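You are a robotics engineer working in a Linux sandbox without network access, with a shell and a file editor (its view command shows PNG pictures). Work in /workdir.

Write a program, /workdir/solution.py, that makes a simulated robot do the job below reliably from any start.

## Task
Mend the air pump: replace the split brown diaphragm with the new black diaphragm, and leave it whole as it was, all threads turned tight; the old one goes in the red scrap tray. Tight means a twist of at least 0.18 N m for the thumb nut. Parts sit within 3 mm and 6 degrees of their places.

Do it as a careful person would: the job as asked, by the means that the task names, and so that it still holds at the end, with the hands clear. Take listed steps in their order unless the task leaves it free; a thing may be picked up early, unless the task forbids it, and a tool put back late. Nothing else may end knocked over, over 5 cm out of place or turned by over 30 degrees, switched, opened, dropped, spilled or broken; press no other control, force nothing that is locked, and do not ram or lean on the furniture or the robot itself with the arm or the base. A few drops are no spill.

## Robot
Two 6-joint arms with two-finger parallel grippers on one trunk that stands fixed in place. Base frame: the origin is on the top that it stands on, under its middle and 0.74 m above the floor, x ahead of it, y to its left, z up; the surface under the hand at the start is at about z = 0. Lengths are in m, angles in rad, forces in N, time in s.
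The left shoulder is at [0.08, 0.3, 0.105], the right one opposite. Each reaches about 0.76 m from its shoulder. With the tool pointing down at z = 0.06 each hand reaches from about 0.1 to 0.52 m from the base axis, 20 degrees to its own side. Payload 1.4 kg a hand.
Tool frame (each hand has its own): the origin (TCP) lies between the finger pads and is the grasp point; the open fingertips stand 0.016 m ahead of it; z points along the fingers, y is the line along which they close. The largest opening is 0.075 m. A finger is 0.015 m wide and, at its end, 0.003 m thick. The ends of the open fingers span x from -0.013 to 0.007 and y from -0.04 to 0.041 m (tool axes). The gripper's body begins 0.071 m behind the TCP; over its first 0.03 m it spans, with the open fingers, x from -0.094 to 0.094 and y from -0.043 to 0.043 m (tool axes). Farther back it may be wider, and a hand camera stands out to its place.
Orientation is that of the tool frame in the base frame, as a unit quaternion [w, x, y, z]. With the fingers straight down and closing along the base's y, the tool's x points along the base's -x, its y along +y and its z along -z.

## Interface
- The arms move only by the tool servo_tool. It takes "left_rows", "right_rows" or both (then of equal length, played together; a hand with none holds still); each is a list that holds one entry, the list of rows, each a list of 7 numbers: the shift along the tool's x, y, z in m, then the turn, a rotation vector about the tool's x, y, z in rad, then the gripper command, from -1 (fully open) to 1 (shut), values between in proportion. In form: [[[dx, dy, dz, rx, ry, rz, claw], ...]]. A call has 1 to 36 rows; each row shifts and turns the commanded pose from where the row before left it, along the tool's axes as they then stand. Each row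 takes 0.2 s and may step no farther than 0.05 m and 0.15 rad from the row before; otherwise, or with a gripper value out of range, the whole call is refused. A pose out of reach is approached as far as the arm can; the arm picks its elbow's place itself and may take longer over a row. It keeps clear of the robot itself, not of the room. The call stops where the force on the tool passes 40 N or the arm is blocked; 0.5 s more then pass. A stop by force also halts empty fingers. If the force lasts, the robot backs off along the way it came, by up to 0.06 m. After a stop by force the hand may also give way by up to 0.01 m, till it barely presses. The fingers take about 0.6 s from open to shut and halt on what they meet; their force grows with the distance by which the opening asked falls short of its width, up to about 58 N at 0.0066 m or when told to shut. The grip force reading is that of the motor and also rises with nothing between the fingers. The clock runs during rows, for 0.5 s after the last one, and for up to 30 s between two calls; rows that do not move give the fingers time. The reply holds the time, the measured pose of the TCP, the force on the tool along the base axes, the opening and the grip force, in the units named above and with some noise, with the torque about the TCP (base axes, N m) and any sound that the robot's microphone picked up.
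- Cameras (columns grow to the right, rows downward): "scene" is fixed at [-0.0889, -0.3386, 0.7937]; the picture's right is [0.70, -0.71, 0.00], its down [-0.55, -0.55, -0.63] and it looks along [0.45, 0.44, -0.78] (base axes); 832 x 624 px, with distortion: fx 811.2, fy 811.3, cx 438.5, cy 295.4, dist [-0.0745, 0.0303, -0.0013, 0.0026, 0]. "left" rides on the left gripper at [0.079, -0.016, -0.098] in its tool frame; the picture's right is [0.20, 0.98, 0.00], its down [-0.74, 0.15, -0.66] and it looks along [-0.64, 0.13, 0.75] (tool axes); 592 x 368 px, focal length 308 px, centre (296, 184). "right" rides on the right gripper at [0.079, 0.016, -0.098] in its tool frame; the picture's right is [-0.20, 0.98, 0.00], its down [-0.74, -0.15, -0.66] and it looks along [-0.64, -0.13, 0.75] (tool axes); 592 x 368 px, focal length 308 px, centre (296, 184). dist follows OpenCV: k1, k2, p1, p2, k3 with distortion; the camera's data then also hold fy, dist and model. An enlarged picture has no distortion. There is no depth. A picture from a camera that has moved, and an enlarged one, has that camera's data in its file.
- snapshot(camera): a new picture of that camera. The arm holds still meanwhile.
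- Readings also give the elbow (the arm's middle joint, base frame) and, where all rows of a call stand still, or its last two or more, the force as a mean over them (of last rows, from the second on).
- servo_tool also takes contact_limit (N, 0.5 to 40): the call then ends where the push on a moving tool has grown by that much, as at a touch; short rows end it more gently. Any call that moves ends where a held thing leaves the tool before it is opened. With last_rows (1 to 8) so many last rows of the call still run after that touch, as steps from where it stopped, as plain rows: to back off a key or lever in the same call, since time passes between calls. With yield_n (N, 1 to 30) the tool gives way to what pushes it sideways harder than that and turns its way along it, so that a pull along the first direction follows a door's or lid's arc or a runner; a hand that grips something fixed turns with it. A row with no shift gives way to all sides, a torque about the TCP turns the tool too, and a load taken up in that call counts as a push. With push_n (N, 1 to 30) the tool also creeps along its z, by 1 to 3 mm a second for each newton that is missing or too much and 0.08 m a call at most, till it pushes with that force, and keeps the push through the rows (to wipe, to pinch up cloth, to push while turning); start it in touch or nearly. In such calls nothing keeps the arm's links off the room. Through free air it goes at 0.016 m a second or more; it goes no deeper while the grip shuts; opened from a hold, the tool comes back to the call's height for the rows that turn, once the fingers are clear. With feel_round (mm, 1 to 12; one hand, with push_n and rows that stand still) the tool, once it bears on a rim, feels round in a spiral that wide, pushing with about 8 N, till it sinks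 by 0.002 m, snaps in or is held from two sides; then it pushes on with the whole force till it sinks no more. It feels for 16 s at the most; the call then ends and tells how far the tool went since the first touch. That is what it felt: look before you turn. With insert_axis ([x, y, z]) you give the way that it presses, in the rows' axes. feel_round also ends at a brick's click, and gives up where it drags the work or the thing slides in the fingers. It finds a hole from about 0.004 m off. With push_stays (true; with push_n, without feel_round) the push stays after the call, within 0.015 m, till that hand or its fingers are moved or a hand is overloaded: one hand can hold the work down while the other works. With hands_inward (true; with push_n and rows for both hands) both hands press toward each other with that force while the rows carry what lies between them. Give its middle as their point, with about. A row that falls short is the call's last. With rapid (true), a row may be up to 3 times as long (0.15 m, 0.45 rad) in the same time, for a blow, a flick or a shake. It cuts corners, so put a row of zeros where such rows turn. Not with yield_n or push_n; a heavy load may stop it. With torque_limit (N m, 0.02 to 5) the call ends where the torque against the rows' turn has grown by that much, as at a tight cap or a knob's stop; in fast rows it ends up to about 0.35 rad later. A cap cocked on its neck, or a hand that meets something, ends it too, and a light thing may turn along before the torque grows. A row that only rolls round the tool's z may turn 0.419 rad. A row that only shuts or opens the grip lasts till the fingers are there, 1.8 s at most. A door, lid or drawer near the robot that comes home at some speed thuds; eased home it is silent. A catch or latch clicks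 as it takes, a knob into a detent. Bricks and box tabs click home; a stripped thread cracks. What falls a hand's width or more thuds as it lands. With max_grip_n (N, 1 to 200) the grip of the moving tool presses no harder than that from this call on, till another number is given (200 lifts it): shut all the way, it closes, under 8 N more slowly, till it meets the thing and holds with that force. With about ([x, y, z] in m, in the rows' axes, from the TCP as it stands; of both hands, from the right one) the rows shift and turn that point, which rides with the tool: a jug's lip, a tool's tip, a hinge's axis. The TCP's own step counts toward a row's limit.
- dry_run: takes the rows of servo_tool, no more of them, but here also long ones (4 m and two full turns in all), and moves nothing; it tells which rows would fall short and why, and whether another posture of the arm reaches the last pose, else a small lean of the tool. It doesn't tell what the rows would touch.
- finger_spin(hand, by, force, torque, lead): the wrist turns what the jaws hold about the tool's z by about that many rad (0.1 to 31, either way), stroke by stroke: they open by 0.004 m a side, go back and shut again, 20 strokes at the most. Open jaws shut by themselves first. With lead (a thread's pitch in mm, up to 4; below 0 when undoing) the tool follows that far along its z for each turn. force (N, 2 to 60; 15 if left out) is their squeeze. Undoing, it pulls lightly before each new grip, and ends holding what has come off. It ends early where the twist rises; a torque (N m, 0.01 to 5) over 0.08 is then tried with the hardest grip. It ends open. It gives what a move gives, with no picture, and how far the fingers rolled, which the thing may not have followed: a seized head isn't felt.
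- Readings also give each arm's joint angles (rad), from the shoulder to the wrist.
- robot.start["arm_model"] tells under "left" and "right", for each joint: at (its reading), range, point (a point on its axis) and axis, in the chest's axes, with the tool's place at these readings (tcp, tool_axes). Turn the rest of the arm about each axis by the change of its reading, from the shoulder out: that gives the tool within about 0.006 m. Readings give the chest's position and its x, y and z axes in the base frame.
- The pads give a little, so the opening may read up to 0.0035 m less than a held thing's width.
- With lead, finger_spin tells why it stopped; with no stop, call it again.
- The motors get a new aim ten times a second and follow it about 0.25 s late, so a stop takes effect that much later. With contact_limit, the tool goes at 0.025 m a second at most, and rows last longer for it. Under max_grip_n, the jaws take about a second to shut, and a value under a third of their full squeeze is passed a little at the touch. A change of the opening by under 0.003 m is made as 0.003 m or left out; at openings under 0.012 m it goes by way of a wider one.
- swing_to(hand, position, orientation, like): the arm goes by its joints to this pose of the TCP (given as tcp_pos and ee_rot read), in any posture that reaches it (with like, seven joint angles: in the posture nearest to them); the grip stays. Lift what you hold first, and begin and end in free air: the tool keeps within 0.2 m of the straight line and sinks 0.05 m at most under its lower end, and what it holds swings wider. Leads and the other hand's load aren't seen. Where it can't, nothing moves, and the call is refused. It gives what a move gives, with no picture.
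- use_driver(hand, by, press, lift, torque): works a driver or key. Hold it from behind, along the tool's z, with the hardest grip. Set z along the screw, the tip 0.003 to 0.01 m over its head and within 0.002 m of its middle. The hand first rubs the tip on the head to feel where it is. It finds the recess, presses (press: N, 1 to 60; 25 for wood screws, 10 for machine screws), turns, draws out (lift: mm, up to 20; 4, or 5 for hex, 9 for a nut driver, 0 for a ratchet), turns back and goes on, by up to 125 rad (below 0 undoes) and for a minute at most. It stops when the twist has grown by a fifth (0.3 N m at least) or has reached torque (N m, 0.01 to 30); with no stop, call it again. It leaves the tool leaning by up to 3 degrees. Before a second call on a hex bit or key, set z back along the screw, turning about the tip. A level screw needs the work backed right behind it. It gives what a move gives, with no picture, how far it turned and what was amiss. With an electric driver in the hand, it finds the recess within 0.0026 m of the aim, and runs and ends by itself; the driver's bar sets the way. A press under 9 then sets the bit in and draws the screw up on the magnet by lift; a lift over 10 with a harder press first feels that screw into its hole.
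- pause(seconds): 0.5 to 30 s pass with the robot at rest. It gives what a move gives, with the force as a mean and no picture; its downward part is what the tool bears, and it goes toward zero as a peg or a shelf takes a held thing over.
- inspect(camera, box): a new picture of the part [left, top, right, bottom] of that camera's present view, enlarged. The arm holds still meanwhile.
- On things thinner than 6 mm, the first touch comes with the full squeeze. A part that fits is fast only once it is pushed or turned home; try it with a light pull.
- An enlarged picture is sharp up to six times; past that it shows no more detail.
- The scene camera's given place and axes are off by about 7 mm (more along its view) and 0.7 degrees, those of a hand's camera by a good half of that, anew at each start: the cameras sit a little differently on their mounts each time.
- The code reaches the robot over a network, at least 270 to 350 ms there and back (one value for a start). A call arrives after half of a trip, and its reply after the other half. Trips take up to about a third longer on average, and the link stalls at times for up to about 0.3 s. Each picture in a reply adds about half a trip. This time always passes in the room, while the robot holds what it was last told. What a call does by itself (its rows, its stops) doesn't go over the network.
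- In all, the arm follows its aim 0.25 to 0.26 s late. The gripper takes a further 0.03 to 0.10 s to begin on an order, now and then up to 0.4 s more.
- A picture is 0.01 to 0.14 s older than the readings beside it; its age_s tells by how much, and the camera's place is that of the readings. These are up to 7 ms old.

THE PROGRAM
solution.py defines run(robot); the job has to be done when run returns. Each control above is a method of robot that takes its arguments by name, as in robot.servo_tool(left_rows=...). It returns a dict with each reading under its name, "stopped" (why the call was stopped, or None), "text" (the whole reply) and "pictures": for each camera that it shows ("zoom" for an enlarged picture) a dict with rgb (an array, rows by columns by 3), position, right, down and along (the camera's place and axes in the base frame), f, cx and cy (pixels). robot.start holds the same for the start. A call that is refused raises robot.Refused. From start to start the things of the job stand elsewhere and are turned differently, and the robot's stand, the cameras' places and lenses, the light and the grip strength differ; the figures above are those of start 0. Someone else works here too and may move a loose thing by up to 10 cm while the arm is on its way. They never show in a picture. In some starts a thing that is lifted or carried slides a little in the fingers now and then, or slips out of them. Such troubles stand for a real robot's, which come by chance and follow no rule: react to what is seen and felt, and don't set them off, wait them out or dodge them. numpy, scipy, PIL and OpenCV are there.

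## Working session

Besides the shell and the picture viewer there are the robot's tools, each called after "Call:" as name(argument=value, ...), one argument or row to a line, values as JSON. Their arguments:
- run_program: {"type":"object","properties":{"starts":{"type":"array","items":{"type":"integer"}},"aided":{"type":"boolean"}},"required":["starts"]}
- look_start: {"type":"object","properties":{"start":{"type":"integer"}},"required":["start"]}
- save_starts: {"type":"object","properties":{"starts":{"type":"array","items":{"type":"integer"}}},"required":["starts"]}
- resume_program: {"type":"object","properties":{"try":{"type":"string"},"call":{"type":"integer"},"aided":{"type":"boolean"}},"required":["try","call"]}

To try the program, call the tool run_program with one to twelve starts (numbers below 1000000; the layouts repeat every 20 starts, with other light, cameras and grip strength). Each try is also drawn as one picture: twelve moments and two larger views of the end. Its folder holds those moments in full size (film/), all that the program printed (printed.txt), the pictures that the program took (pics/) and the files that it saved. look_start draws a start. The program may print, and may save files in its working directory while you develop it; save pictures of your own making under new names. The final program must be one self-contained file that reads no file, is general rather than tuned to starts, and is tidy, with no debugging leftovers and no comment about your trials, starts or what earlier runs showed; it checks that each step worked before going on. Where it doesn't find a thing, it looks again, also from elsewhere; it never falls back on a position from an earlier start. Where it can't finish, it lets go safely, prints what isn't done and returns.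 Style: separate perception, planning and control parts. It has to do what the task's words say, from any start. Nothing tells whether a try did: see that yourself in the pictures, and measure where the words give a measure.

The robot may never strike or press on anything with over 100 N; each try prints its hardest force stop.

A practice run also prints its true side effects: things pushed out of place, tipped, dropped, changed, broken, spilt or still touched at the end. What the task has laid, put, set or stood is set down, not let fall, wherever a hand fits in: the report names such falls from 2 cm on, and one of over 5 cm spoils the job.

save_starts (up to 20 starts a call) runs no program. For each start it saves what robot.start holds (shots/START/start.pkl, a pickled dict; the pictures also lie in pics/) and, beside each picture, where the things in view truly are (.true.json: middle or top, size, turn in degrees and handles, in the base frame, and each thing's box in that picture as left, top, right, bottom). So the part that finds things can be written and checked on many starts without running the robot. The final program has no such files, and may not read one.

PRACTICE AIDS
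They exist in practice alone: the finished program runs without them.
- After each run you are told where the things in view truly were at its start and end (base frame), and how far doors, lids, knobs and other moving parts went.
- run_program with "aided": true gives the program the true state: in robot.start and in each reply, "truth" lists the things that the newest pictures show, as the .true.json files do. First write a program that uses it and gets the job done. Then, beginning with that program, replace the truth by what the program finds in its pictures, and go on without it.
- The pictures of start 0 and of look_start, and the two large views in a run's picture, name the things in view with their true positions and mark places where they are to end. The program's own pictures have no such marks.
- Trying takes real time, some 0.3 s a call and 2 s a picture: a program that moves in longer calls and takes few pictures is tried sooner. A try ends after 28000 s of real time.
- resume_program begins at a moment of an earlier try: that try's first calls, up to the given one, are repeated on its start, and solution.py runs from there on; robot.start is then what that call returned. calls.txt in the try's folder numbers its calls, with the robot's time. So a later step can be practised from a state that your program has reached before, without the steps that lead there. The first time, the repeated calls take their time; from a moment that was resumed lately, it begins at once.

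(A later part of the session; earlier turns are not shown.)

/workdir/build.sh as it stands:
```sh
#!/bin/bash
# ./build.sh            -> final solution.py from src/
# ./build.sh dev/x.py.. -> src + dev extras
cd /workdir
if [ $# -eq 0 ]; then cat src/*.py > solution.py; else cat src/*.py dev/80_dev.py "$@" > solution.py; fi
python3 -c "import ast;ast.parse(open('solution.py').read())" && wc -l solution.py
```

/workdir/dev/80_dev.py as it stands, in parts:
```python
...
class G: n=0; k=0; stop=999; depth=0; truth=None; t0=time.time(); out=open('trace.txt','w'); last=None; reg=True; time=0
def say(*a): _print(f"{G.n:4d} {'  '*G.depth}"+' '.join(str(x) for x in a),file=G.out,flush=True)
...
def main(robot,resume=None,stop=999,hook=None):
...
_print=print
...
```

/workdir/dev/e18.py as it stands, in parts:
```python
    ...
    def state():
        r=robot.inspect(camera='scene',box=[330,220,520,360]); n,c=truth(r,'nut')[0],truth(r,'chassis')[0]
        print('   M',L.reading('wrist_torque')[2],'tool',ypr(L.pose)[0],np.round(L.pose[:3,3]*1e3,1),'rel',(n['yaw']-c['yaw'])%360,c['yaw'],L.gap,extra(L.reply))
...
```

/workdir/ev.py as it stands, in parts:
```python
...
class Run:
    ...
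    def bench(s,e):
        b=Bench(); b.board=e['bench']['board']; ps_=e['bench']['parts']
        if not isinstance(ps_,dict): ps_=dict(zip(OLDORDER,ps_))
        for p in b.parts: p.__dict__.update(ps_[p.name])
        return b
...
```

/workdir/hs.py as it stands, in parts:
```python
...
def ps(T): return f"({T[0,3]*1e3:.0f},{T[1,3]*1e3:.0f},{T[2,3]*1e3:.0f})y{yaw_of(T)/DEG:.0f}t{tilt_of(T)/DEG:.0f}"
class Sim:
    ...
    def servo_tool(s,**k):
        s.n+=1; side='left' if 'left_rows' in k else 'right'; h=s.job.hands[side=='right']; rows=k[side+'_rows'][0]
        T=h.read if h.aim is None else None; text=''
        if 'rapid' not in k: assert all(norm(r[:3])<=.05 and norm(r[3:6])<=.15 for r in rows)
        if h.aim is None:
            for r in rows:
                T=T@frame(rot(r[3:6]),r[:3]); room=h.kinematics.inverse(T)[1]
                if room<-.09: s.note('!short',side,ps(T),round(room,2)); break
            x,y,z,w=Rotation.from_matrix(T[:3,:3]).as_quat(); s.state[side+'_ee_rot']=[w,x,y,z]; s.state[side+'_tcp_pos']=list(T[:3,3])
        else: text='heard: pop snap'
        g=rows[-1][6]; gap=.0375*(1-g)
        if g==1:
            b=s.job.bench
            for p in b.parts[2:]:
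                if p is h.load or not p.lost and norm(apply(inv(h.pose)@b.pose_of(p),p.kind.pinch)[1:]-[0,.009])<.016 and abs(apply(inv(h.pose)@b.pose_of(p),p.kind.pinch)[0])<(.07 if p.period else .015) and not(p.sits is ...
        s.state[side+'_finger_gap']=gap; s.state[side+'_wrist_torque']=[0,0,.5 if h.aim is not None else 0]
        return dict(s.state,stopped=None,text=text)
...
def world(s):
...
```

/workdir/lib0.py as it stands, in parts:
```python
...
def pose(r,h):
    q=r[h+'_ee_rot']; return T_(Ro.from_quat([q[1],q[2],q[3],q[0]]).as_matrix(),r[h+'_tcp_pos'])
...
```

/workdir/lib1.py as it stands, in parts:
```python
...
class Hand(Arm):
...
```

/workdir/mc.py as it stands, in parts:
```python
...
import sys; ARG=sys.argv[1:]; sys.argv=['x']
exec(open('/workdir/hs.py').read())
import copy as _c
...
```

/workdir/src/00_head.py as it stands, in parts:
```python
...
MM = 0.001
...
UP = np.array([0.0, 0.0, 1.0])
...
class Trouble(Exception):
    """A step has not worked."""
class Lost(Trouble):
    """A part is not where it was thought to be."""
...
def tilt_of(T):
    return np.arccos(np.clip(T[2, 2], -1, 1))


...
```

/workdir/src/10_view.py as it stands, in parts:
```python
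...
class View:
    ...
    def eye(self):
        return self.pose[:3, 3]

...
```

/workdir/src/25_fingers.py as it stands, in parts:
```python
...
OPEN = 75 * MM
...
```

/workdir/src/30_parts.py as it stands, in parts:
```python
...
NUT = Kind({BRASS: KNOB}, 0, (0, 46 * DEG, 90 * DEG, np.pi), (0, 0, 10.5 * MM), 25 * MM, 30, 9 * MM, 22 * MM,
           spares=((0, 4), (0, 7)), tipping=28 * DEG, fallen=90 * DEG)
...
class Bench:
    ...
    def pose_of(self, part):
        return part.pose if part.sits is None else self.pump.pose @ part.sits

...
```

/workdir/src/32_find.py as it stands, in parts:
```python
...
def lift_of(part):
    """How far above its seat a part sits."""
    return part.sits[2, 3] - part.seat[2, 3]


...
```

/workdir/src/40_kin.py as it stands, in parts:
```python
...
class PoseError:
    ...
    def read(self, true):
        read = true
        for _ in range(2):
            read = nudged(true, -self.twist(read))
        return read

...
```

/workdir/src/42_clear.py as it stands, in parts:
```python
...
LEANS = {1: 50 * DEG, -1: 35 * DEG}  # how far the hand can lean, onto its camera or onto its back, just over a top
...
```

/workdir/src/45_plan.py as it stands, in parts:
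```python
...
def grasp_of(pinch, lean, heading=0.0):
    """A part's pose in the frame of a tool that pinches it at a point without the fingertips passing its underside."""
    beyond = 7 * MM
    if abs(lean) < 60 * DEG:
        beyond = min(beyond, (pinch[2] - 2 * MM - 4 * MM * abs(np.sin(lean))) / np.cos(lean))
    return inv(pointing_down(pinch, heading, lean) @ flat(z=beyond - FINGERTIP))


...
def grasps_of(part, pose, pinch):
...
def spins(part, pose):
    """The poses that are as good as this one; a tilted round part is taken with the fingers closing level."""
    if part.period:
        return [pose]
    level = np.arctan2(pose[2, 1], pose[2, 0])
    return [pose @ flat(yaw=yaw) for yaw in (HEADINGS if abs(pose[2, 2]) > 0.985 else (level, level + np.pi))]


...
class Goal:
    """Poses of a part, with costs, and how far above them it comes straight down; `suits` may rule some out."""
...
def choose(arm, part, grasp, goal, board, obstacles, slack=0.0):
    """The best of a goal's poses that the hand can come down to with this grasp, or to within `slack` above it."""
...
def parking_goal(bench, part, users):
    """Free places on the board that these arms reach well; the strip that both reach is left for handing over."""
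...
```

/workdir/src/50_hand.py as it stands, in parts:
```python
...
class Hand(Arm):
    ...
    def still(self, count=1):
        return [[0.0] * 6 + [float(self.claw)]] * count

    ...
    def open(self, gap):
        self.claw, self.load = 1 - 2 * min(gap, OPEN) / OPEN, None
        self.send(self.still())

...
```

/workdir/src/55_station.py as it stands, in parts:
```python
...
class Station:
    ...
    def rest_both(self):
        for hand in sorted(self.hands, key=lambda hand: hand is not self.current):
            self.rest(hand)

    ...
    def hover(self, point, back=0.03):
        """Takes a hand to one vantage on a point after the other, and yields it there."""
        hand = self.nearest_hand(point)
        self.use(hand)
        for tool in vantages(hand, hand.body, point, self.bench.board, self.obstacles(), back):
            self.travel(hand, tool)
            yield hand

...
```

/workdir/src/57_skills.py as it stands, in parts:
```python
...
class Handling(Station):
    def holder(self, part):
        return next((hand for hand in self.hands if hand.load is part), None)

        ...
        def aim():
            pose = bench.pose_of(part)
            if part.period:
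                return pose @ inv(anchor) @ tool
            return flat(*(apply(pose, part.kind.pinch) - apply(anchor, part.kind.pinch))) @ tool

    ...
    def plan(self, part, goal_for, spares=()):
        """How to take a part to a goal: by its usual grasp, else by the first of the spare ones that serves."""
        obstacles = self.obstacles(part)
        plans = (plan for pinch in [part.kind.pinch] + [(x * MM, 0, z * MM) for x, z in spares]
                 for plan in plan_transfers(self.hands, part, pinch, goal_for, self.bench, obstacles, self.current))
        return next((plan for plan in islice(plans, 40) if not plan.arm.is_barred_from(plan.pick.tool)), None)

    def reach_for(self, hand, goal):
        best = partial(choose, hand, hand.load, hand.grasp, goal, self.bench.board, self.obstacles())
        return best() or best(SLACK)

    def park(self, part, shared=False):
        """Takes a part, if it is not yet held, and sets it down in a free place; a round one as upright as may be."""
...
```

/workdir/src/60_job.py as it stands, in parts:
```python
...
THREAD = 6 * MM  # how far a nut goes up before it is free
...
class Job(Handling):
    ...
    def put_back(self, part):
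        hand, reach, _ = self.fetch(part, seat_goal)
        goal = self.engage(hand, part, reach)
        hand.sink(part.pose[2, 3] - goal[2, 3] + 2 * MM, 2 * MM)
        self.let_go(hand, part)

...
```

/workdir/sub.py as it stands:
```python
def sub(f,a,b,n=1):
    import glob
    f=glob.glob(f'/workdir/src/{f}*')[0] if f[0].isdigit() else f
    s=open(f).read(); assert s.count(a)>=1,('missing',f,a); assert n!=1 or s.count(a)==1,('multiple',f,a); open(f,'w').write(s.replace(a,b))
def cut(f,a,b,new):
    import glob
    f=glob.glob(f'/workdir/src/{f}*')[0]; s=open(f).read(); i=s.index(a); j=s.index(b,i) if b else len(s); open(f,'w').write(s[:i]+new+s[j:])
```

```bash
cd /workdir && python3 - <<'E'
from sub import sub
sub('00_head','from bisect import insort\n','import re\nfrom bisect import insort\n')
sub('50_hand','''            self.heard += " ".join(line for line in self.reply["text"].splitlines() if "heard" in line)
''','''            for sound in re.findall(r"heard:.*\\b(pop|snap)\\b", self.reply["text"]):
                self.heard = self.partner.heard = sound
''')
sub('60_job','''            risen, popped = puller.read[2, 3] > start[2, 3] + 8 * MM, "pop" in puller.heard + holder.heard
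            if popped or risen:
''','''            rise = puller.read[2, 3] - start[2, 3]
            risen, popped = rise > 8 * MM, rise > 2 * MM and puller.heard == "pop"
            if popped or risen:
''')
sub('60_job','''if "snap" in hand.heard or''','''if hand.heard == "snap" or''')
# lowest lift
sub('60_job','''        bench, snug, press = self.bench, self.tests_stood[nut] > 0, 18
''','''        bench, snug, press, lift = self.bench, self.tests_stood[nut] > 0, 18, THREAD
''')
sub('60_job','''            pivot, span = bench.pose_of(nut)[:3, 3], plan.high - plan.low
            if snug and lift_of(nut) < 2.2 * MM:
''','''            pivot, span, lift = bench.pose_of(nut)[:3, 3], plan.high - plan.low, min(lift, lift_of(nut))
            if snug and lift < THREAD / 2:
''')
sub('60_job','''                if not snug and lift_of(nut) > 2.2 * MM:''','''                if not snug and lift > THREAD / 3:''')
# two vantages
sub('55_station','''        """Takes a hand over a part, and returns what it sees there."""
        for hand in self.hover(self.bench.pose_of(part)[:3, 3]):
            return self.views(hand)
        raise Trouble(f"the {part.name} is out of the hands' sight")
''','''        """Takes a hand over a part, and returns what it sees there from two sides."""
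        views = [self.views(hand)[0] for hand in self.hover(self.bench.pose_of(part)[:3, 3])]
        if not views:
            raise Trouble(f"the {part.name} is out of the hands' sight")
        return views
''')
# relay
sub('45_plan','''def righting_goal(''','''def relay_goal(bench, part, arms, onward, obstacles):
    """Parking places that both arms reach, and from which one of them can bring a part onward to a goal."""
    grasps = [(arm, grasp) for arm in arms for grasp in grasps_of(part, np.eye(4), part.kind.pinch)
              if choose(arm, part, grasp, onward, bench.board, obstacles)]

    def can_be_taken(pose):
        return any(choose(arm, part, grasp, any_spin(part, pose), bench.board, obstacles) for arm, grasp in grasps)

    return replace(parking_goal(bench, part, arms), suits=can_be_taken)


def righting_goal(''')
sub('45_plan','''def seat_goal(bench, part):
    return Goal([(0, pose) for pose in spins(part, bench.pump.pose @ part.seat)], part.kind.rise)
''','''def any_spin(part, pose, rise=0.04):
    return Goal([(0, spun) for spun in spins(part, pose)], rise)


def seat_goal(bench, part):
    return any_spin(part, bench.pump.pose @ part.seat, part.kind.rise)
''')
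sub('45_plan','''        goal = Goal([(0, spun) for spun in spins(part, pose)], 0.04)
        grasps = (grasp_of(part.kind.pinch, side * (tilt_of(pose) - LEANS[-side])) for side in LEANS)
        return any(choose(arm, part, square, goal, board, obstacles) for square in grasps)
''','''        grasps = (grasp_of(part.kind.pinch, side * (tilt_of(pose) - LEANS[-side])) for side in LEANS)
        return any(choose(arm, part, square, any_spin(part, pose), board, obstacles) for square in grasps)
''')
sub('57_skills','''    def park(self, part, shared=False):
        """Takes a part, if it is not yet held, and sets it down in a free place; a round one as upright as may be."""
        goals = {hand: parking_goal(self.bench, part, self.hands if shared else [hand]) for hand in self.hands}
        board, obstacles = self.bench.board, self.obstacles(part)
''','''    def park(self, part, onward=None):
        """Takes a part, if it is not yet held, and sets it down in a free place; a round one as upright as may be."""
        board, obstacles = self.bench.board, self.obstacles(part)
        relay = onward and relay_goal(self.bench, part, self.hands, onward, obstacles)
        goals = {hand: relay or parking_goal(self.bench, part, [hand]) for hand in self.hands}
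''')
sub('57_skills','''        reach = self.reach_for(hand, goal)
        if reach is None:
            raise Trouble(f"the {hand.side} hand has no place''','''        reach = self.reach_for(hand, goal) or self.reach_for(hand, replace(goal, suits=None))
        if reach is None:
            raise Trouble(f"the {hand.side} hand has no place''')
sub('57_skills','self.park(part, shared=True)','self.park(part, goal)',n=2)
E
python3 lint.py; grep -n "shared" src/*.py dev/80_dev.py hs.py mc.py
cat > t131.py <<'E'
import sys; sys.argv=['x']
exec(open('/workdir/hs.py').read())
V=True
import copyreg
class Counting: pass
def load(path):
    class U(pickle.Unpickler):
        def persistent_load(s,n): return None if n=='ROBOT' else globals()[n]
    return U(open(path,'rb')).load()
n,old=load('runs/060_start88/step17.ck')
sim,job=world(8)
for a,b in zip(job.bench.parts,old.bench.parts): a.pose,a.sits,a.seat,a.lost=b.pose,b.sits,b.seat,b.lost
job.bench.board=old.bench.board
for h,g in zip(job.hands,old.hands): h.calibrated=True; h.error=g.error; h.base=g.base
job.rest_both(); t=time.time()
job.put_back(job.bench.cover); _print(time.time()-t)
E
python3 t131.py
```

```text
unused globals []
unused attrs []
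unknown attrs []
lines 2617 over 120: 0
2 pick cover r (404,-124,9)y88t0 [88  0  0]
12 down cover (326,-0,9)y148t0 [148   0   0]
21 pick cover l (326,-0,9)y148t0 [-32 -12   0]
33 engage cover l [-79 -12   0]
1.8965957164764404
```

```bash
cd /workdir; ls mc; (timeout 560 python3 mc.py 11 2 0 1 2 3 4 > /tmp/m1.txt 2>&1 & timeout 560 python3 mc.py 12 2 7 8 9 11 12 > /tmp/m2.txt 2>&1; wait); cat /tmp/m1.txt /tmp/m2.txt
```

```text
0.pkl
1.pkl
2.pkl
3.pkl
4.pkl
7.pkl
fails1.pkl
fails2.pkl
2 thumb nut 2 (359,83,82)y-103t180 gap 6 0: the fingers have not got hold of the thumb nut 2
2 old diaphragm (288,10,23)y-55t90 gap 8 0: the old diaphragm seems to lie where no hand can move it
3 new diaphragm (256,289,23)y173t90 gap 12 0: the new diaphragm seems to lie where no hand can move it
4 thumb nut 1 (276,134,21)y-55t90 gap 0 0: the thumb nut 1 seems to lie where no hand can move it
{'cover0': '0/20', 'lever0': '0/20', 'new0': '0/2', 'new131': '0/4', 'new90': '1/4', 'old0': '0/5', 'old131': '0/3', 'old90': '1/2', 'thumb0': '0/12', 'thumb180': '1/13', 'thumb46': '0/6', 'thumb90': '1/9'}
8 FAIL put the old diaphragm in the scrap tray 101s picks 2 10 ['! Trouble: the old diaphragm does not come off.', '! Trouble: the old diaphragm does not come off.']
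9 FAIL put the old diaphragm in the scrap tray 105s picks 2 10 ['! Trouble: the old diaphragm does not come off.', '! Trouble: the old diaphragm does not come off.']
11 FAIL put the old diaphragm in the scrap tray 99s picks 4 10 ['! Trouble: the old diaphragm does not come off.', '! Trouble: the old diaphragm does not come off.']
```

```bash
cd /workdir && python3 - <<'E'
from sub import sub
sub('hs.py',"        else: text='heard: pop snap'\n","""        elif h.aim[2,3]>h.read[2,3]+3*MM: text='heard: pop'; s.state[side+'_tcp_pos']=list(h.read[:3,3]+UP*3*MM)
        else: text='heard: snap'
""")
E
cat > dev/drop.py <<'E'
# stress test: lets go of loads at random moments of a carry
_send=Hand.send; G.drops=0; G.rng=None
def send(h,rows,**o):
    way=sum(norm(r[:3]) for r in rows)
    if h.load and h.aim is None and not o and G.drops<3 and way>.02 and G.rng.uniform()<.9*way*(1.5 if h.load.kind is NUT else 1):
        k=int(G.rng.integers(min(len(rows),32))); claw=1-2*min(h.load.kind.width+.012,OPEN)/OPEN; G.drops+=1
        rows=rows[:k]+[r[:6]+[claw] for r in (rows[k:k+3]+h.still(3))[:3]]
        h.reply=h.robot.servo_tool(**{f'{h.side}_rows':[rows]}); say('!!! DROP',h.load.name,ps(h.pose@h.grasp))
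        _send(h,h.still()); raise Lost(h.load,'dropped')
    return _send(h,rows,**o)
Hand.send=send
def run(robot):
    G.rng=np.random.default_rng(int(robot.start['pictures']['left']['rgb'].sum())); main(robot)
E
python3 hs.py 8 && ./build.sh dev/drop.py
```

```text
8 ok 26s picks 7 
2755 solution.py
```

Call:
run_program(
  starts=[73,92,94,95,96,97,98,99,100,102,107,111],
  aided=true,
)

```text
start 73: the program ran to its end; ended at 5773 s after 2093 calls; force stops 0; side effects: ap cover is still touched; picture: runs/061_start73/film.png
truly, at the start (base frame, m): air pump chassis middle [0.232, 0.058, 0.043], turned -112.0 degrees; air pump cover middle [0.232, 0.058, 0.049], turned -112.0 degrees; new black diaphragm middle [0.144, 0.306, 0.01], turned -122.0 degrees; thumb nut middle [0.256, 0.119, 0.075], turned -112.0 degrees; thumb nut middle [0.207, -0.003, 0.075], turned -112.0 degrees; scrap top [0.239, -0.111, 0.013], turned -93.0 degrees; grey project board middle [0.31, 0.101, 0.005], turned -93.0 degrees; air pump leaflet middle [0.585, 0.1, 0.133], turned -90.0 degrees; red scrap tray middle [0.239, -0.111, 0.02], turned -93.0 degrees; orange towel middle [0.389, 0.569, 0.022], its own corners [[0.479, 0.58, 0.003], [0.396, 0.669, 0.003], [0.305, 0.68, 0.022], [0.308, 0.441, 0.005]], 30% lying open; cream laundry basket middle [0.54, -0.635, 0.045], turned 90.0 degrees; teal t-shirt middle [0.544, -0.658, 0.046], its own corners (two of the hem, then the upper outer ends) [[0.662, -0.655, 0.007], [0.533, -0.676, 0.005], [0.63, -0.528, 0.006], [0.622, -0.722, 0.005]], the middle of its top edge [0.428, -0.627, 0.007], 13% lying open
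truly, at the end (base frame, m): air pump chassis middle [0.35, 0.061, 0.043], turned -82.0 degrees; magnet arm middle [0.349, 0.064, 0.052], turned -82.0 degrees; air pump cover middle [0.232, 0.46, 0.158], turned 43.0 degrees; new black diaphragm middle [0.348, 0.073, 0.044], turned -67.0 degrees; thumb nut middle [0.307, 0.295, 0.022], turned 70.0 degrees; thumb nut middle [0.342, 0.19, 0.017], turned 16.0 degrees; split brown diaphragm middle [0.237, -0.112, 0.026], turned 146.0 degrees; scrap top [0.238, -0.111, 0.013], turned -93.0 degrees; orange towel middle [0.389, 0.569, 0.022], its own corners [[0.479, 0.58, 0.003], [0.396, 0.669, 0.003], [0.305, 0.68, 0.022], [0.308, 0.441, 0.005]], 30% lying open; folded teal t-shirt middle [0.129, -0.669, 0.029], turned -89.0 degrees; folded teal t-shirt middle [0.146, -0.664, 0.009], turned -91.0 degrees; red scrap tray middle [0.238, -0.111, 0.02], turned -93.0 degrees; cream laundry basket middle [0.54, -0.635, 0.045], turned 90.0 degrees; grey project board middle [0.31, 0.101, 0.005], turned -93.0 degrees; teal t-shirt middle [0.544, -0.658, 0.046], its own corners (two of the hem, then the upper outer ends) [[0.662, -0.655, 0.007], [0.533, -0.676, 0.005], [0.63, -0.528, 0.006], [0.622, -0.722, 0.005]], the middle of its top edge [0.428, -0.627, 0.007], 13% lying open

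start 92: the program ran to its end; ended at 1682 s after 954 calls; force stops 0; side effects: none; picture: runs/061_start92/film.png
truly, at the start (base frame, m): air pump chassis middle [0.357, -0.276, 0.043], turned -61.0 degrees; air pump cover middle [0.357, -0.276, 0.049], turned -61.0 degrees; thumb nut middle [0.325, -0.219, 0.075], turned -61.0 degrees; thumb nut middle [0.389, -0.334, 0.075], turned -61.0 degrees; scrap top [0.291, -0.438, 0.013], turned -91.0 degrees; orange towel middle [0.439, 0.269, 0.022], its own corners [[0.529, 0.28, 0.003], [0.446, 0.369, 0.003], [0.355, 0.38, 0.022], [0.358, 0.141, 0.005]], 30% lying open; grey project board middle [0.354, -0.224, 0.005], turned -91.0 degrees; red scrap tray middle [0.291, -0.438, 0.02], turned -91.0 degrees; air pump leaflet middle [0.632, -0.148, 0.133], turned -86.0 degrees
truly, at the end (base frame, m): air pump chassis middle [0.357, -0.276, 0.043], turned -64.0 degrees; magnet arm middle [0.355, -0.274, 0.052], turned -65.0 degrees; air pump cover middle [0.357, -0.276, 0.049], turned -64.0 degrees; thumb nut middle [0.328, -0.217, 0.075], turned 160.0 degrees; thumb nut middle [0.386, -0.335, 0.075], turned -162.0 degrees; split brown diaphragm middle [0.291, -0.439, 0.026], turned -12.0 degrees; scrap top [0.292, -0.438, 0.013], turned -91.0 degrees; red scrap tray middle [0.292, -0.438, 0.02], turned -91.0 degrees; orange towel middle [0.439, 0.269, 0.022], its own corners [[0.529, 0.28, 0.003], [0.446, 0.369, 0.003], [0.355, 0.38, 0.022], [0.358, 0.141, 0.005]], 30% lying open; grey project board middle [0.354, -0.224, 0.005], turned -91.0 degrees

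start 94: the program ran to its end; ended at 1352 s after 630 calls; force stops 0; side effects: none; picture: runs/061_start94/film.png
truly, at the start (base frame, m): air pump chassis middle [0.281, 0.095, 0.043], turned -94.0 degrees; air pump cover middle [0.281, 0.095, 0.049], turned -94.0 degrees; new black diaphragm middle [0.197, 0.262, 0.022], turned 57.0 degrees; thumb nut middle [0.286, 0.161, 0.075], turned -94.0 degrees; thumb nut middle [0.277, 0.03, 0.075], turned -94.0 degrees; scrap top [0.25, -0.115, 0.013], turned -89.0 degrees; air pump leaflet middle [0.582, 0.153, 0.133], turned -87.0 degrees; grey project board middle [0.308, 0.1, 0.005], turned -89.0 degrees; red scrap tray middle [0.25, -0.115, 0.02], turned -89.0 degrees; orange towel middle [0.389, 0.569, 0.022], its own corners [[0.479, 0.58, 0.003], [0.396, 0.669, 0.003], [0.305, 0.68, 0.022], [0.308, 0.441, 0.005]], 30% lying open; cream laundry basket middle [0.54, -0.635, 0.045], turned 90.0 degrees; teal t-shirt middle [0.544, -0.658, 0.046], its own corners (two of the hem, then the upper outer ends) [[0.662, -0.655, 0.007], [0.533, -0.676, 0.005], [0.63, -0.528, 0.006], [0.622, -0.722, 0.005]], the middle of its top edge [0.428, -0.627, 0.007], 13% lying open
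truly, at the end (base frame, m): air pump chassis middle [0.28, 0.096, 0.043], turned -93.0 degrees; magnet arm middle [0.28, 0.098, 0.052], turned -93.0 degrees; air pump cover middle [0.457, 0.235, 0.026], turned -89.0 degrees; new black diaphragm middle [0.281, 0.108, 0.044], turned 1.0 degrees; thumb nut middle [0.36, 0.28, 0.017], turned -17.0 degrees; thumb nut middle [0.28, 0.25, 0.017], turned 59.0 degrees; split brown diaphragm middle [0.25, -0.115, 0.026], turned -134.0 degrees; scrap top [0.25, -0.115, 0.013], turned -89.0 degrees; orange towel middle [0.389, 0.569, 0.022], its own corners [[0.479, 0.58, 0.003], [0.396, 0.669, 0.003], [0.305, 0.68, 0.022], [0.308, 0.441, 0.005]], 30% lying open; folded teal t-shirt middle [0.129, -0.669, 0.029], turned -89.0 degrees; folded teal t-shirt middle [0.146, -0.664, 0.009], turned -91.0 degrees; red scrap tray middle [0.25, -0.115, 0.02], turned -89.0 degrees; cream laundry basket middle [0.54, -0.635, 0.045], turned 90.0 degrees; grey project board middle [0.308, 0.1, 0.005], turned -89.0 degrees; teal t-shirt middle [0.544, -0.658, 0.046], its own corners (two of the hem, then the upper outer ends) [[0.662, -0.655, 0.007], [0.533, -0.676, 0.005], [0.63, -0.528, 0.006], [0.622, -0.722, 0.005]], the middle of its top edge [0.428, -0.627, 0.007], 13% lying open

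start 95: the program ran to its end; ended at 1832 s after 1000 calls; force stops 0; side effects: none; picture: runs/061_start95/film.png
truly, at the start (base frame, m): air pump chassis middle [0.284, 0.029, 0.043], turned -108.0 degrees; air pump cover middle [0.284, 0.029, 0.049], turned -108.0 degrees; new black diaphragm middle [0.274, 0.278, 0.022], turned -151.0 degrees; thumb nut middle [0.305, 0.091, 0.075], turned -108.0 degrees; thumb nut middle [0.263, -0.034, 0.075], turned -108.0 degrees; scrap top [0.26, -0.115, 0.013], turned -90.0 degrees; grey project board middle [0.32, 0.1, 0.005], turned -90.0 degrees; red scrap tray middle [0.26, -0.115, 0.02], turned -90.0 degrees; orange towel middle [0.389, 0.569, 0.022], its own corners [[0.479, 0.58, 0.003], [0.396, 0.669, 0.003], [0.305, 0.68, 0.022], [0.308, 0.441, 0.005]], 30% lying open; air pump leaflet middle [0.577, 0.027, 0.133], turned -90.0 degrees; cream laundry basket middle [0.54, -0.635, 0.045], turned 90.0 degrees; teal t-shirt middle [0.544, -0.658, 0.046], its own corners (two of the hem, then the upper outer ends) [[0.662, -0.655, 0.007], [0.533, -0.676, 0.005], [0.63, -0.528, 0.006], [0.622, -0.722, 0.005]], the middle of its top edge [0.428, -0.627, 0.007], 13% lying open
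truly, at the end (base frame, m): air pump chassis middle [0.282, 0.031, 0.043], turned -110.0 degrees; air pump cover middle [0.281, 0.03, 0.049], turned -110.0 degrees; thumb nut middle [0.304, 0.093, 0.075], turned -26.0 degrees; thumb nut middle [0.26, -0.032, 0.075], turned -15.0 degrees; orange towel middle [0.389, 0.569, 0.022], its own corners [[0.479, 0.58, 0.003], [0.396, 0.669, 0.003], [0.305, 0.68, 0.022], [0.308, 0.441, 0.005]], 30% lying open; folded teal t-shirt middle [0.129, -0.669, 0.029], turned -89.0 degrees; folded teal t-shirt middle [0.146, -0.664, 0.009], turned -91.0 degrees; red scrap tray middle [0.26, -0.115, 0.02], turned -90.0 degrees; cream laundry basket middle [0.54, -0.635, 0.045], turned 90.0 degrees; teal t-shirt middle [0.544, -0.658, 0.046], its own corners (two of the hem, then the upper outer ends) [[0.662, -0.655, 0.007], [0.533, -0.676, 0.005], [0.63, -0.528, 0.006], [0.622, -0.722, 0.005]], the middle of its top edge [0.428, -0.627, 0.007], 13% lying open; grey project board middle [0.32, 0.1, 0.005], turned -90.0 degrees

start 96: the program ran to its end; ended at 2275 s after 895 calls; force stops 0; side effects: none; picture: runs/061_start96/film.png
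truly, at the start (base frame, m): air pump chassis middle [0.303, 0.057, 0.043], turned -136.0 degrees; air pump cover middle [0.303, 0.057, 0.049], turned -136.0 degrees; new black diaphragm middle [0.237, 0.281, 0.022], turned 68.0 degrees; thumb nut middle [0.351, 0.103, 0.075], turned -136.0 degrees; thumb nut middle [0.256, 0.011, 0.075], turned -136.0 degrees; scrap top [0.243, -0.14, 0.013], turned -91.0 degrees; red scrap tray middle [0.243, -0.14, 0.02], turned -91.0 degrees; grey project board middle [0.305, 0.074, 0.005], turned -91.0 degrees; orange towel middle [0.389, 0.569, 0.022], its own corners [[0.479, 0.58, 0.003], [0.396, 0.669, 0.003], [0.305, 0.68, 0.022], [0.308, 0.441, 0.005]], 30% lying open; air pump leaflet middle [0.58, 0.048, 0.133], turned -88.0 degrees; cream laundry basket middle [0.54, -0.635, 0.045], turned 90.0 degrees; teal t-shirt middle [0.544, -0.658, 0.046], its own corners (two of the hem, then the upper outer ends) [[0.662, -0.655, 0.007], [0.533, -0.676, 0.005], [0.63, -0.528, 0.006], [0.622, -0.722, 0.005]], the middle of its top edge [0.428, -0.627, 0.007], 13% lying open
truly, at the end (base frame, m): air pump chassis middle [0.303, 0.056, 0.043], turned -136.0 degrees; magnet arm middle [0.305, 0.059, 0.052], turned -136.0 degrees; air pump cover middle [0.459, 0.197, 0.033], turned -90.0 degrees; new black diaphragm middle [0.312, 0.064, 0.044], turned 35.0 degrees; thumb nut middle [0.307, 0.227, 0.017], turned 120.0 degrees; thumb nut middle [0.229, 0.19, 0.017], turned -44.0 degrees; orange towel middle [0.389, 0.569, 0.022], its own corners [[0.479, 0.58, 0.003], [0.396, 0.669, 0.003], [0.305, 0.68, 0.022], [0.308, 0.441, 0.005]], 30% lying open; red scrap tray middle [0.243, -0.14, 0.02], turned -91.0 degrees;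 folded teal t-shirt middle [0.129, -0.669, 0.029], turned -89.0 degrees; folded teal t-shirt middle [0.146, -0.664, 0.009], turned -91.0 degrees; cream laundry basket middle [0.54, -0.635, 0.045], turned 90.0 degrees; teal t-shirt middle [0.544, -0.658, 0.046], its own corners (two of the hem, then the upper outer ends) [[0.662, -0.655, 0.007], [0.533, -0.676, 0.005], [0.63, -0.528, 0.006], [0.622, -0.722, 0.005]], the middle of its top edge [0.428, -0.627, 0.007], 13% lying open; grey project board middle [0.305, 0.074, 0.005], turned -91.0 degrees

start 97: the program ran to its end; ended at 1664 s after 893 calls; force stops 0; side effects: none; picture: runs/061_start97/film.png
truly, at the start (base frame, m): air pump chassis middle [0.312, -0.188, 0.043], turned -67.0 degrees; air pump cover middle [0.312, -0.188, 0.049], turned -67.0 degrees; new black diaphragm middle [0.197, 0.061, 0.022], turned -8.0 degrees; thumb nut middle [0.285, -0.127, 0.075], turned -67.0 degrees; thumb nut middle [0.338, -0.249, 0.075], turned -67.0 degrees; scrap top [0.266, -0.376, 0.013], turned -88.0 degrees; orange towel middle [0.389, 0.319, 0.022], its own corners [[0.479, 0.33, 0.003], [0.396, 0.419, 0.003], [0.305, 0.43, 0.022], [0.308, 0.191, 0.005]], 30% lying open; red scrap tray middle [0.266, -0.376, 0.02], turned -88.0 degrees; grey project board middle [0.32, -0.159, 0.005], turned -88.0 degrees; air pump leaflet middle [0.585, -0.17, 0.133], turned -90.0 degrees
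truly, at the end (base frame, m): air pump chassis middle [0.309, -0.189, 0.043], turned -66.0 degrees; magnet arm middle [0.308, -0.187, 0.052], turned -66.0 degrees; air pump cover middle [0.308, -0.189, 0.049], turned -66.0 degrees; thumb nut middle [0.282, -0.129, 0.075], turned 4.0 degrees; thumb nut middle [0.336, -0.249, 0.075], turned -122.0 degrees; split brown diaphragm middle [0.266, -0.375, 0.026], turned 62.0 degrees; scrap top [0.266, -0.376, 0.013], turned -88.0 degrees; red scrap tray middle [0.266, -0.376, 0.02], turned -88.0 degrees; orange towel middle [0.389, 0.319, 0.022], its own corners [[0.479, 0.33, 0.003], [0.396, 0.419, 0.003], [0.305, 0.43, 0.022], [0.308, 0.191, 0.005]], 30% lying open; grey project board middle [0.32, -0.16, 0.005], turned -88.0 degrees

start 98: the program ran to its end; ended at 1461 s after 672 calls; force stops 0; side effects: none; picture: runs/061_start98/film.png
truly, at the start (base frame, m): air pump chassis middle [0.367, 0.12, 0.043], turned -91.0 degrees; air pump cover middle [0.367, 0.12, 0.049], turned -91.0 degrees; new black diaphragm middle [0.292, 0.271, 0.022], turned -94.0 degrees; thumb nut middle [0.369, 0.186, 0.075], turned -91.0 degrees; thumb nut middle [0.365, 0.054, 0.075], turned -91.0 degrees; scrap top [0.257, -0.089, 0.013], turned 66.0 degrees; orange towel middle [0.439, 0.519, 0.022], its own corners [[0.529, 0.53, 0.003], [0.446, 0.619, 0.003], [0.355, 0.63, 0.022], [0.358, 0.391, 0.005]], 30% lying open; grey project board middle [0.37, 0.051, 0.005], turned -90.0 degrees; red scrap tray middle [0.257, -0.089, 0.02], turned 66.0 degrees; air pump leaflet middle [0.639, -0.001, 0.133], turned -89.0 degrees; cream laundry basket middle [0.59, -0.685, 0.045], turned 90.0 degrees
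truly, at the end (base frame, m): air pump chassis middle [0.367, 0.119, 0.043], turned -92.0 degrees; air pump cover middle [0.367, 0.12, 0.049], turned -92.0 degrees; thumb nut middle [0.368, 0.29, 0.017], turned 153.0 degrees; thumb nut middle [0.415, 0.106, 0.017], turned 121.0 degrees; split brown diaphragm middle [0.256, -0.088, 0.026], turned 20.0 degrees; scrap top [0.257, -0.089, 0.013], turned 66.0 degrees; orange towel middle [0.439, 0.519, 0.022], its own corners [[0.529, 0.53, 0.003], [0.446, 0.619, 0.003], [0.355, 0.63, 0.022], [0.358, 0.391, 0.005]], 30% lying open; folded teal t-shirt middle [0.179, -0.719, 0.029], turned -89.0 degrees; folded teal t-shirt middle [0.196, -0.714, 0.009], turned -91.0 degrees; red scrap tray middle [0.257, -0.089, 0.02], turned 66.0 degrees

start 99: the program ran to its end; ended at 1997 s after 1060 calls; force stops 0; side effects: none; picture: runs/061_start99/film.png
truly, at the start (base frame, m): air pump chassis middle [0.314, -0.209, 0.043], turned -32.0 degrees; air pump cover middle [0.314, -0.209, 0.049], turned -32.0 degrees; new black diaphragm middle [0.25, 0.045, 0.022], turned 38.0 degrees; thumb nut middle [0.259, -0.174, 0.075], turned -32.0 degrees; thumb nut middle [0.37, -0.245, 0.075], turned -32.0 degrees; orange towel middle [0.389, 0.269, 0.022], its own corners [[0.479, 0.28, 0.003], [0.396, 0.369, 0.003], [0.305, 0.38, 0.022], [0.308, 0.141, 0.005]], 30% lying open; grey project board middle [0.313, -0.199, 0.005], turned -88.0 degrees; air pump leaflet middle [0.583, -0.185, 0.133], turned -91.0 degrees; red scrap tray middle [0.261, -0.416, 0.02], turned -88.0 degrees
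truly, at the end (base frame, m): air pump chassis middle [0.309, -0.204, 0.043], turned -39.0 degrees; air pump cover middle [0.308, -0.204, 0.049], turned -39.0 degrees; thumb nut middle [0.258, -0.162, 0.075], turned 48.0 degrees; thumb nut middle [0.36, -0.245, 0.075], turned -148.0 degrees; split brown diaphragm middle [0.257, -0.417, 0.026], turned 20.0 degrees; scrap top [0.261, -0.416, 0.013], turned -88.0 degrees; red scrap tray middle [0.261, -0.416, 0.02], turned -88.0 degrees; orange towel middle [0.389, 0.269, 0.022], its own corners [[0.479, 0.28, 0.003], [0.396, 0.369, 0.003], [0.305, 0.38, 0.022], [0.308, 0.141, 0.005]], 30% lying open; grey project board middle [0.312, -0.2, 0.005], turned -88.0 degrees

start 100: the program ran to its end; ended at 1724 s after 953 calls; force stops 0; side effects: none; picture: runs/061_start100/film.png
truly, at the start (base frame, m): air pump chassis middle [0.308, 0.07, 0.043], turned -110.0 degrees; air pump cover middle [0.308, 0.07, 0.049], turned -110.0 degrees; new black diaphragm middle [0.266, 0.217, 0.022], turned -105.0 degrees; thumb nut middle [0.33, 0.132, 0.075], turned -110.0 degrees; thumb nut middle [0.285, 0.008, 0.075], turned -110.0 degrees; scrap top [0.29, -0.181, 0.013], turned -92.0 degrees; red scrap tray middle [0.29, -0.181, 0.02], turned -92.0 degrees; orange towel middle [0.439, 0.519, 0.022], its own corners [[0.529, 0.53, 0.003], [0.446, 0.619, 0.003], [0.355, 0.63, 0.022], [0.358, 0.391, 0.005]], 30% lying open; grey project board middle [0.358, 0.032, 0.005], turned -92.0 degrees; air pump leaflet middle [0.638, 0.029, 0.133], turned -93.0 degrees; cream laundry basket middle [0.59, -0.685, 0.045], turned 90.0 degrees
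truly, at the end (base frame, m): air pump chassis middle [0.292, 0.073, 0.043], turned -99.0 degrees; air pump cover middle [0.292, 0.072, 0.049], turned -99.0 degrees; thumb nut middle [0.303, 0.138, 0.075], turned 43.0 degrees; thumb nut middle [0.281, 0.007, 0.075], turned -8.0 degrees; split brown diaphragm middle [0.291, -0.181, 0.026], turned -2.0 degrees; scrap top [0.29, -0.181, 0.013], turned -92.0 degrees; orange towel middle [0.439, 0.519, 0.022], its own corners [[0.529, 0.53, 0.003], [0.446, 0.619, 0.003], [0.355, 0.63, 0.022], [0.358, 0.391, 0.005]], 30% lying open; folded teal t-shirt middle [0.179, -0.719, 0.029], turned -89.0 degrees; folded teal t-shirt middle [0.196, -0.714, 0.009], turned -91.0 degrees; red scrap tray middle [0.29, -0.181, 0.02], turned -92.0 degrees

start 102: the program ran to its end; ended at 1969 s after 732 calls; force stops 0; side effects: none; picture: runs/061_start102/film.png
truly, at the start (base frame, m): air pump chassis middle [0.35, 0.086, 0.043], turned -98.0 degrees; air pump cover middle [0.35, 0.086, 0.049], turned -98.0 degrees; new black diaphragm middle [0.257, 0.3, 0.022], turned -3.0 degrees; thumb nut middle [0.36, 0.151, 0.075], turned -98.0 degrees; thumb nut middle [0.341, 0.021, 0.075], turned -98.0 degrees; scrap top [0.258, -0.116, 0.013], turned -88.0 degrees; grey project board middle [0.31, 0.101, 0.005], turned -88.0 degrees; red scrap tray middle [0.258, -0.116, 0.02], turned -88.0 degrees; air pump leaflet middle [0.588, 0.095, 0.133], turned -90.0 degrees; orange towel middle [0.389, 0.569, 0.022], its own corners [[0.479, 0.58, 0.003], [0.396, 0.669, 0.003], [0.305, 0.68, 0.022], [0.308, 0.441, 0.005]], 30% lying open; cream laundry basket middle [0.54, -0.635, 0.045], turned 90.0 degrees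; teal t-shirt middle [0.544, -0.658, 0.046], its own corners (two of the hem, then the upper outer ends) [[0.662, -0.655, 0.007], [0.533, -0.676, 0.005], [0.63, -0.528, 0.006], [0.622, -0.722, 0.005]], the middle of its top edge [0.428, -0.627, 0.007], 13% lying open
truly, at the end (base frame, m): air pump chassis middle [0.35, 0.085, 0.043], turned -98.0 degrees; magnet arm middle [0.35, 0.088, 0.052], turned -98.0 degrees; air pump cover middle [0.262, 0.107, 0.037], turned 84.0 degrees; new black diaphragm middle [0.257, 0.3, 0.022], turned -3.0 degrees; thumb nut middle [0.331, 0.281, 0.017], turned -26.0 degrees; thumb nut middle [0.278, 0.22, 0.017], turned -149.0 degrees; split brown diaphragm middle [0.351, 0.097, 0.044], turned -98.0 degrees; scrap top [0.258, -0.116, 0.013], turned -88.0 degrees; orange towel middle [0.389, 0.569, 0.022], its own corners [[0.479, 0.58, 0.003], [0.396, 0.669, 0.003], [0.305, 0.68, 0.022], [0.308, 0.441, 0.005]], 30% lying open; folded teal t-shirt middle [0.129, -0.669, 0.029], turned -89.0 degrees; folded teal t-shirt middle [0.146, -0.664, 0.009], turned -91.0 degrees; red scrap tray middle [0.258, -0.116, 0.02], turned -88.0 degrees; cream laundry basket middle [0.54, -0.635, 0.045], turned 90.0 degrees; teal t-shirt middle [0.544, -0.658, 0.046], its own corners (two of the hem, then the upper outer ends) [[0.662, -0.655, 0.007], [0.533, -0.676, 0.005], [0.63, -0.528, 0.006], [0.622, -0.722, 0.005]], the middle of its top edge [0.428, -0.627, 0.007], 13% lying open; grey project board middle [0.31, 0.101, 0.005], turned -88.0 degrees

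start 107: the program ran to its end; ended at 1969 s after 1049 calls; force stops 0; side effects: none; picture: runs/061_start107/film.png
truly, at the start (base frame, m): air pump chassis middle [0.384, 0.034, 0.043], turned -84.0 degrees; air pump cover middle [0.384, 0.034, 0.049], turned -84.0 degrees; new black diaphragm middle [0.254, 0.218, 0.022], turned -142.0 degrees; thumb nut middle [0.377, 0.1, 0.075], turned -84.0 degrees; thumb nut middle [0.391, -0.031, 0.075], turned -84.0 degrees; scrap top [0.298, -0.133, 0.013], turned 169.0 degrees; red scrap tray middle [0.298, -0.133, 0.02], turned 169.0 degrees; orange towel middle [0.439, 0.519, 0.022], its own corners [[0.529, 0.53, 0.003], [0.446, 0.619, 0.003], [0.355, 0.63, 0.022], [0.358, 0.391, 0.005]], 30% lying open; air pump leaflet middle [0.639, 0.131, 0.133], turned -89.0 degrees; grey project board middle [0.371, 0.024, 0.005], turned -91.0 degrees; cream laundry basket middle [0.59, -0.685, 0.045], turned 90.0 degrees
truly, at the end (base frame, m): air pump chassis middle [0.387, 0.036, 0.043], turned -86.0 degrees; air pump cover middle [0.386, 0.036, 0.049], turned -86.0 degrees; thumb nut middle [0.382, 0.102, 0.075], turned -11.0 degrees; thumb nut middle [0.391, -0.029, 0.075], turned 75.0 degrees; split brown diaphragm middle [0.298, -0.134, 0.026], turned 19.0 degrees; scrap top [0.298, -0.133, 0.013], turned 169.0 degrees; orange towel middle [0.439, 0.519, 0.022], its own corners [[0.529, 0.53, 0.003], [0.446, 0.619, 0.003], [0.355, 0.63, 0.022], [0.358, 0.391, 0.005]], 30% lying open; folded teal t-shirt middle [0.179, -0.719, 0.029], turned -89.0 degrees; folded teal t-shirt middle [0.196, -0.714, 0.009], turned -91.0 degrees; red scrap tray middle [0.298, -0.133, 0.02], turned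 169.0 degrees

start 111: the program ran to its end; ended at 927 s after 483 calls; force stops 0; side effects: ap old was dropped, not set down; picture: runs/061_start111/film.png
truly, at the start (base frame, m): air pump chassis middle [0.327, -0.166, 0.043], turned -62.0 degrees; air pump cover middle [0.327, -0.166, 0.049], turned -62.0 degrees; new black diaphragm middle [0.19, 0.05, 0.01], turned 97.0 degrees; thumb nut middle [0.296, -0.108, 0.075], turned -62.0 degrees; thumb nut middle [0.358, -0.224, 0.075], turned -62.0 degrees; scrap top [0.315, -0.331, 0.013], turned -89.0 degrees; orange towel middle [0.439, 0.369, 0.022], its own corners [[0.529, 0.38, 0.003], [0.446, 0.469, 0.003], [0.355, 0.48, 0.022], [0.358, 0.241, 0.005]], 30% lying open; red scrap tray middle [0.315, -0.331, 0.02], turned -89.0 degrees; grey project board middle [0.37, -0.115, 0.005], turned -89.0 degrees; air pump leaflet middle [0.642, -0.058, 0.133], turned -91.0 degrees
truly, at the end (base frame, m): air pump chassis middle [0.327, -0.167, 0.043], turned -61.0 degrees; magnet arm middle [0.457, -0.353, 0.014], turned -149.0 degrees; air pump cover middle [0.37, -0.025, 0.027], turned -29.0 degrees; new black diaphragm middle [0.305, 0.122, 0.022], turned 168.0 degrees; thumb nut middle [0.436, -0.172, 0.017], turned 153.0 degrees; thumb nut middle [0.426, -0.294, 0.017], turned 109.0 degrees; split brown diaphragm middle [0.377, -0.174, 0.019], turned -102.0 degrees; scrap top [0.315, -0.331, 0.013], turned -89.0 degrees; red scrap tray middle [0.315, -0.331, 0.02], turned -89.0 degrees; orange towel middle [0.439, 0.369, 0.022], its own corners [[0.529, 0.38, 0.003], [0.446, 0.469, 0.003], [0.355, 0.48, 0.022], [0.358, 0.241, 0.005]], 30% lying open; grey project board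 middle [0.37, -0.115, 0.005], turned -89.0 degrees; folded teal t-shirt middle [0.179, -0.869, 0.029], turned -89.0 degrees; folded teal t-shirt middle [0.196, -0.864, 0.009], turned -91.0 degrees
```

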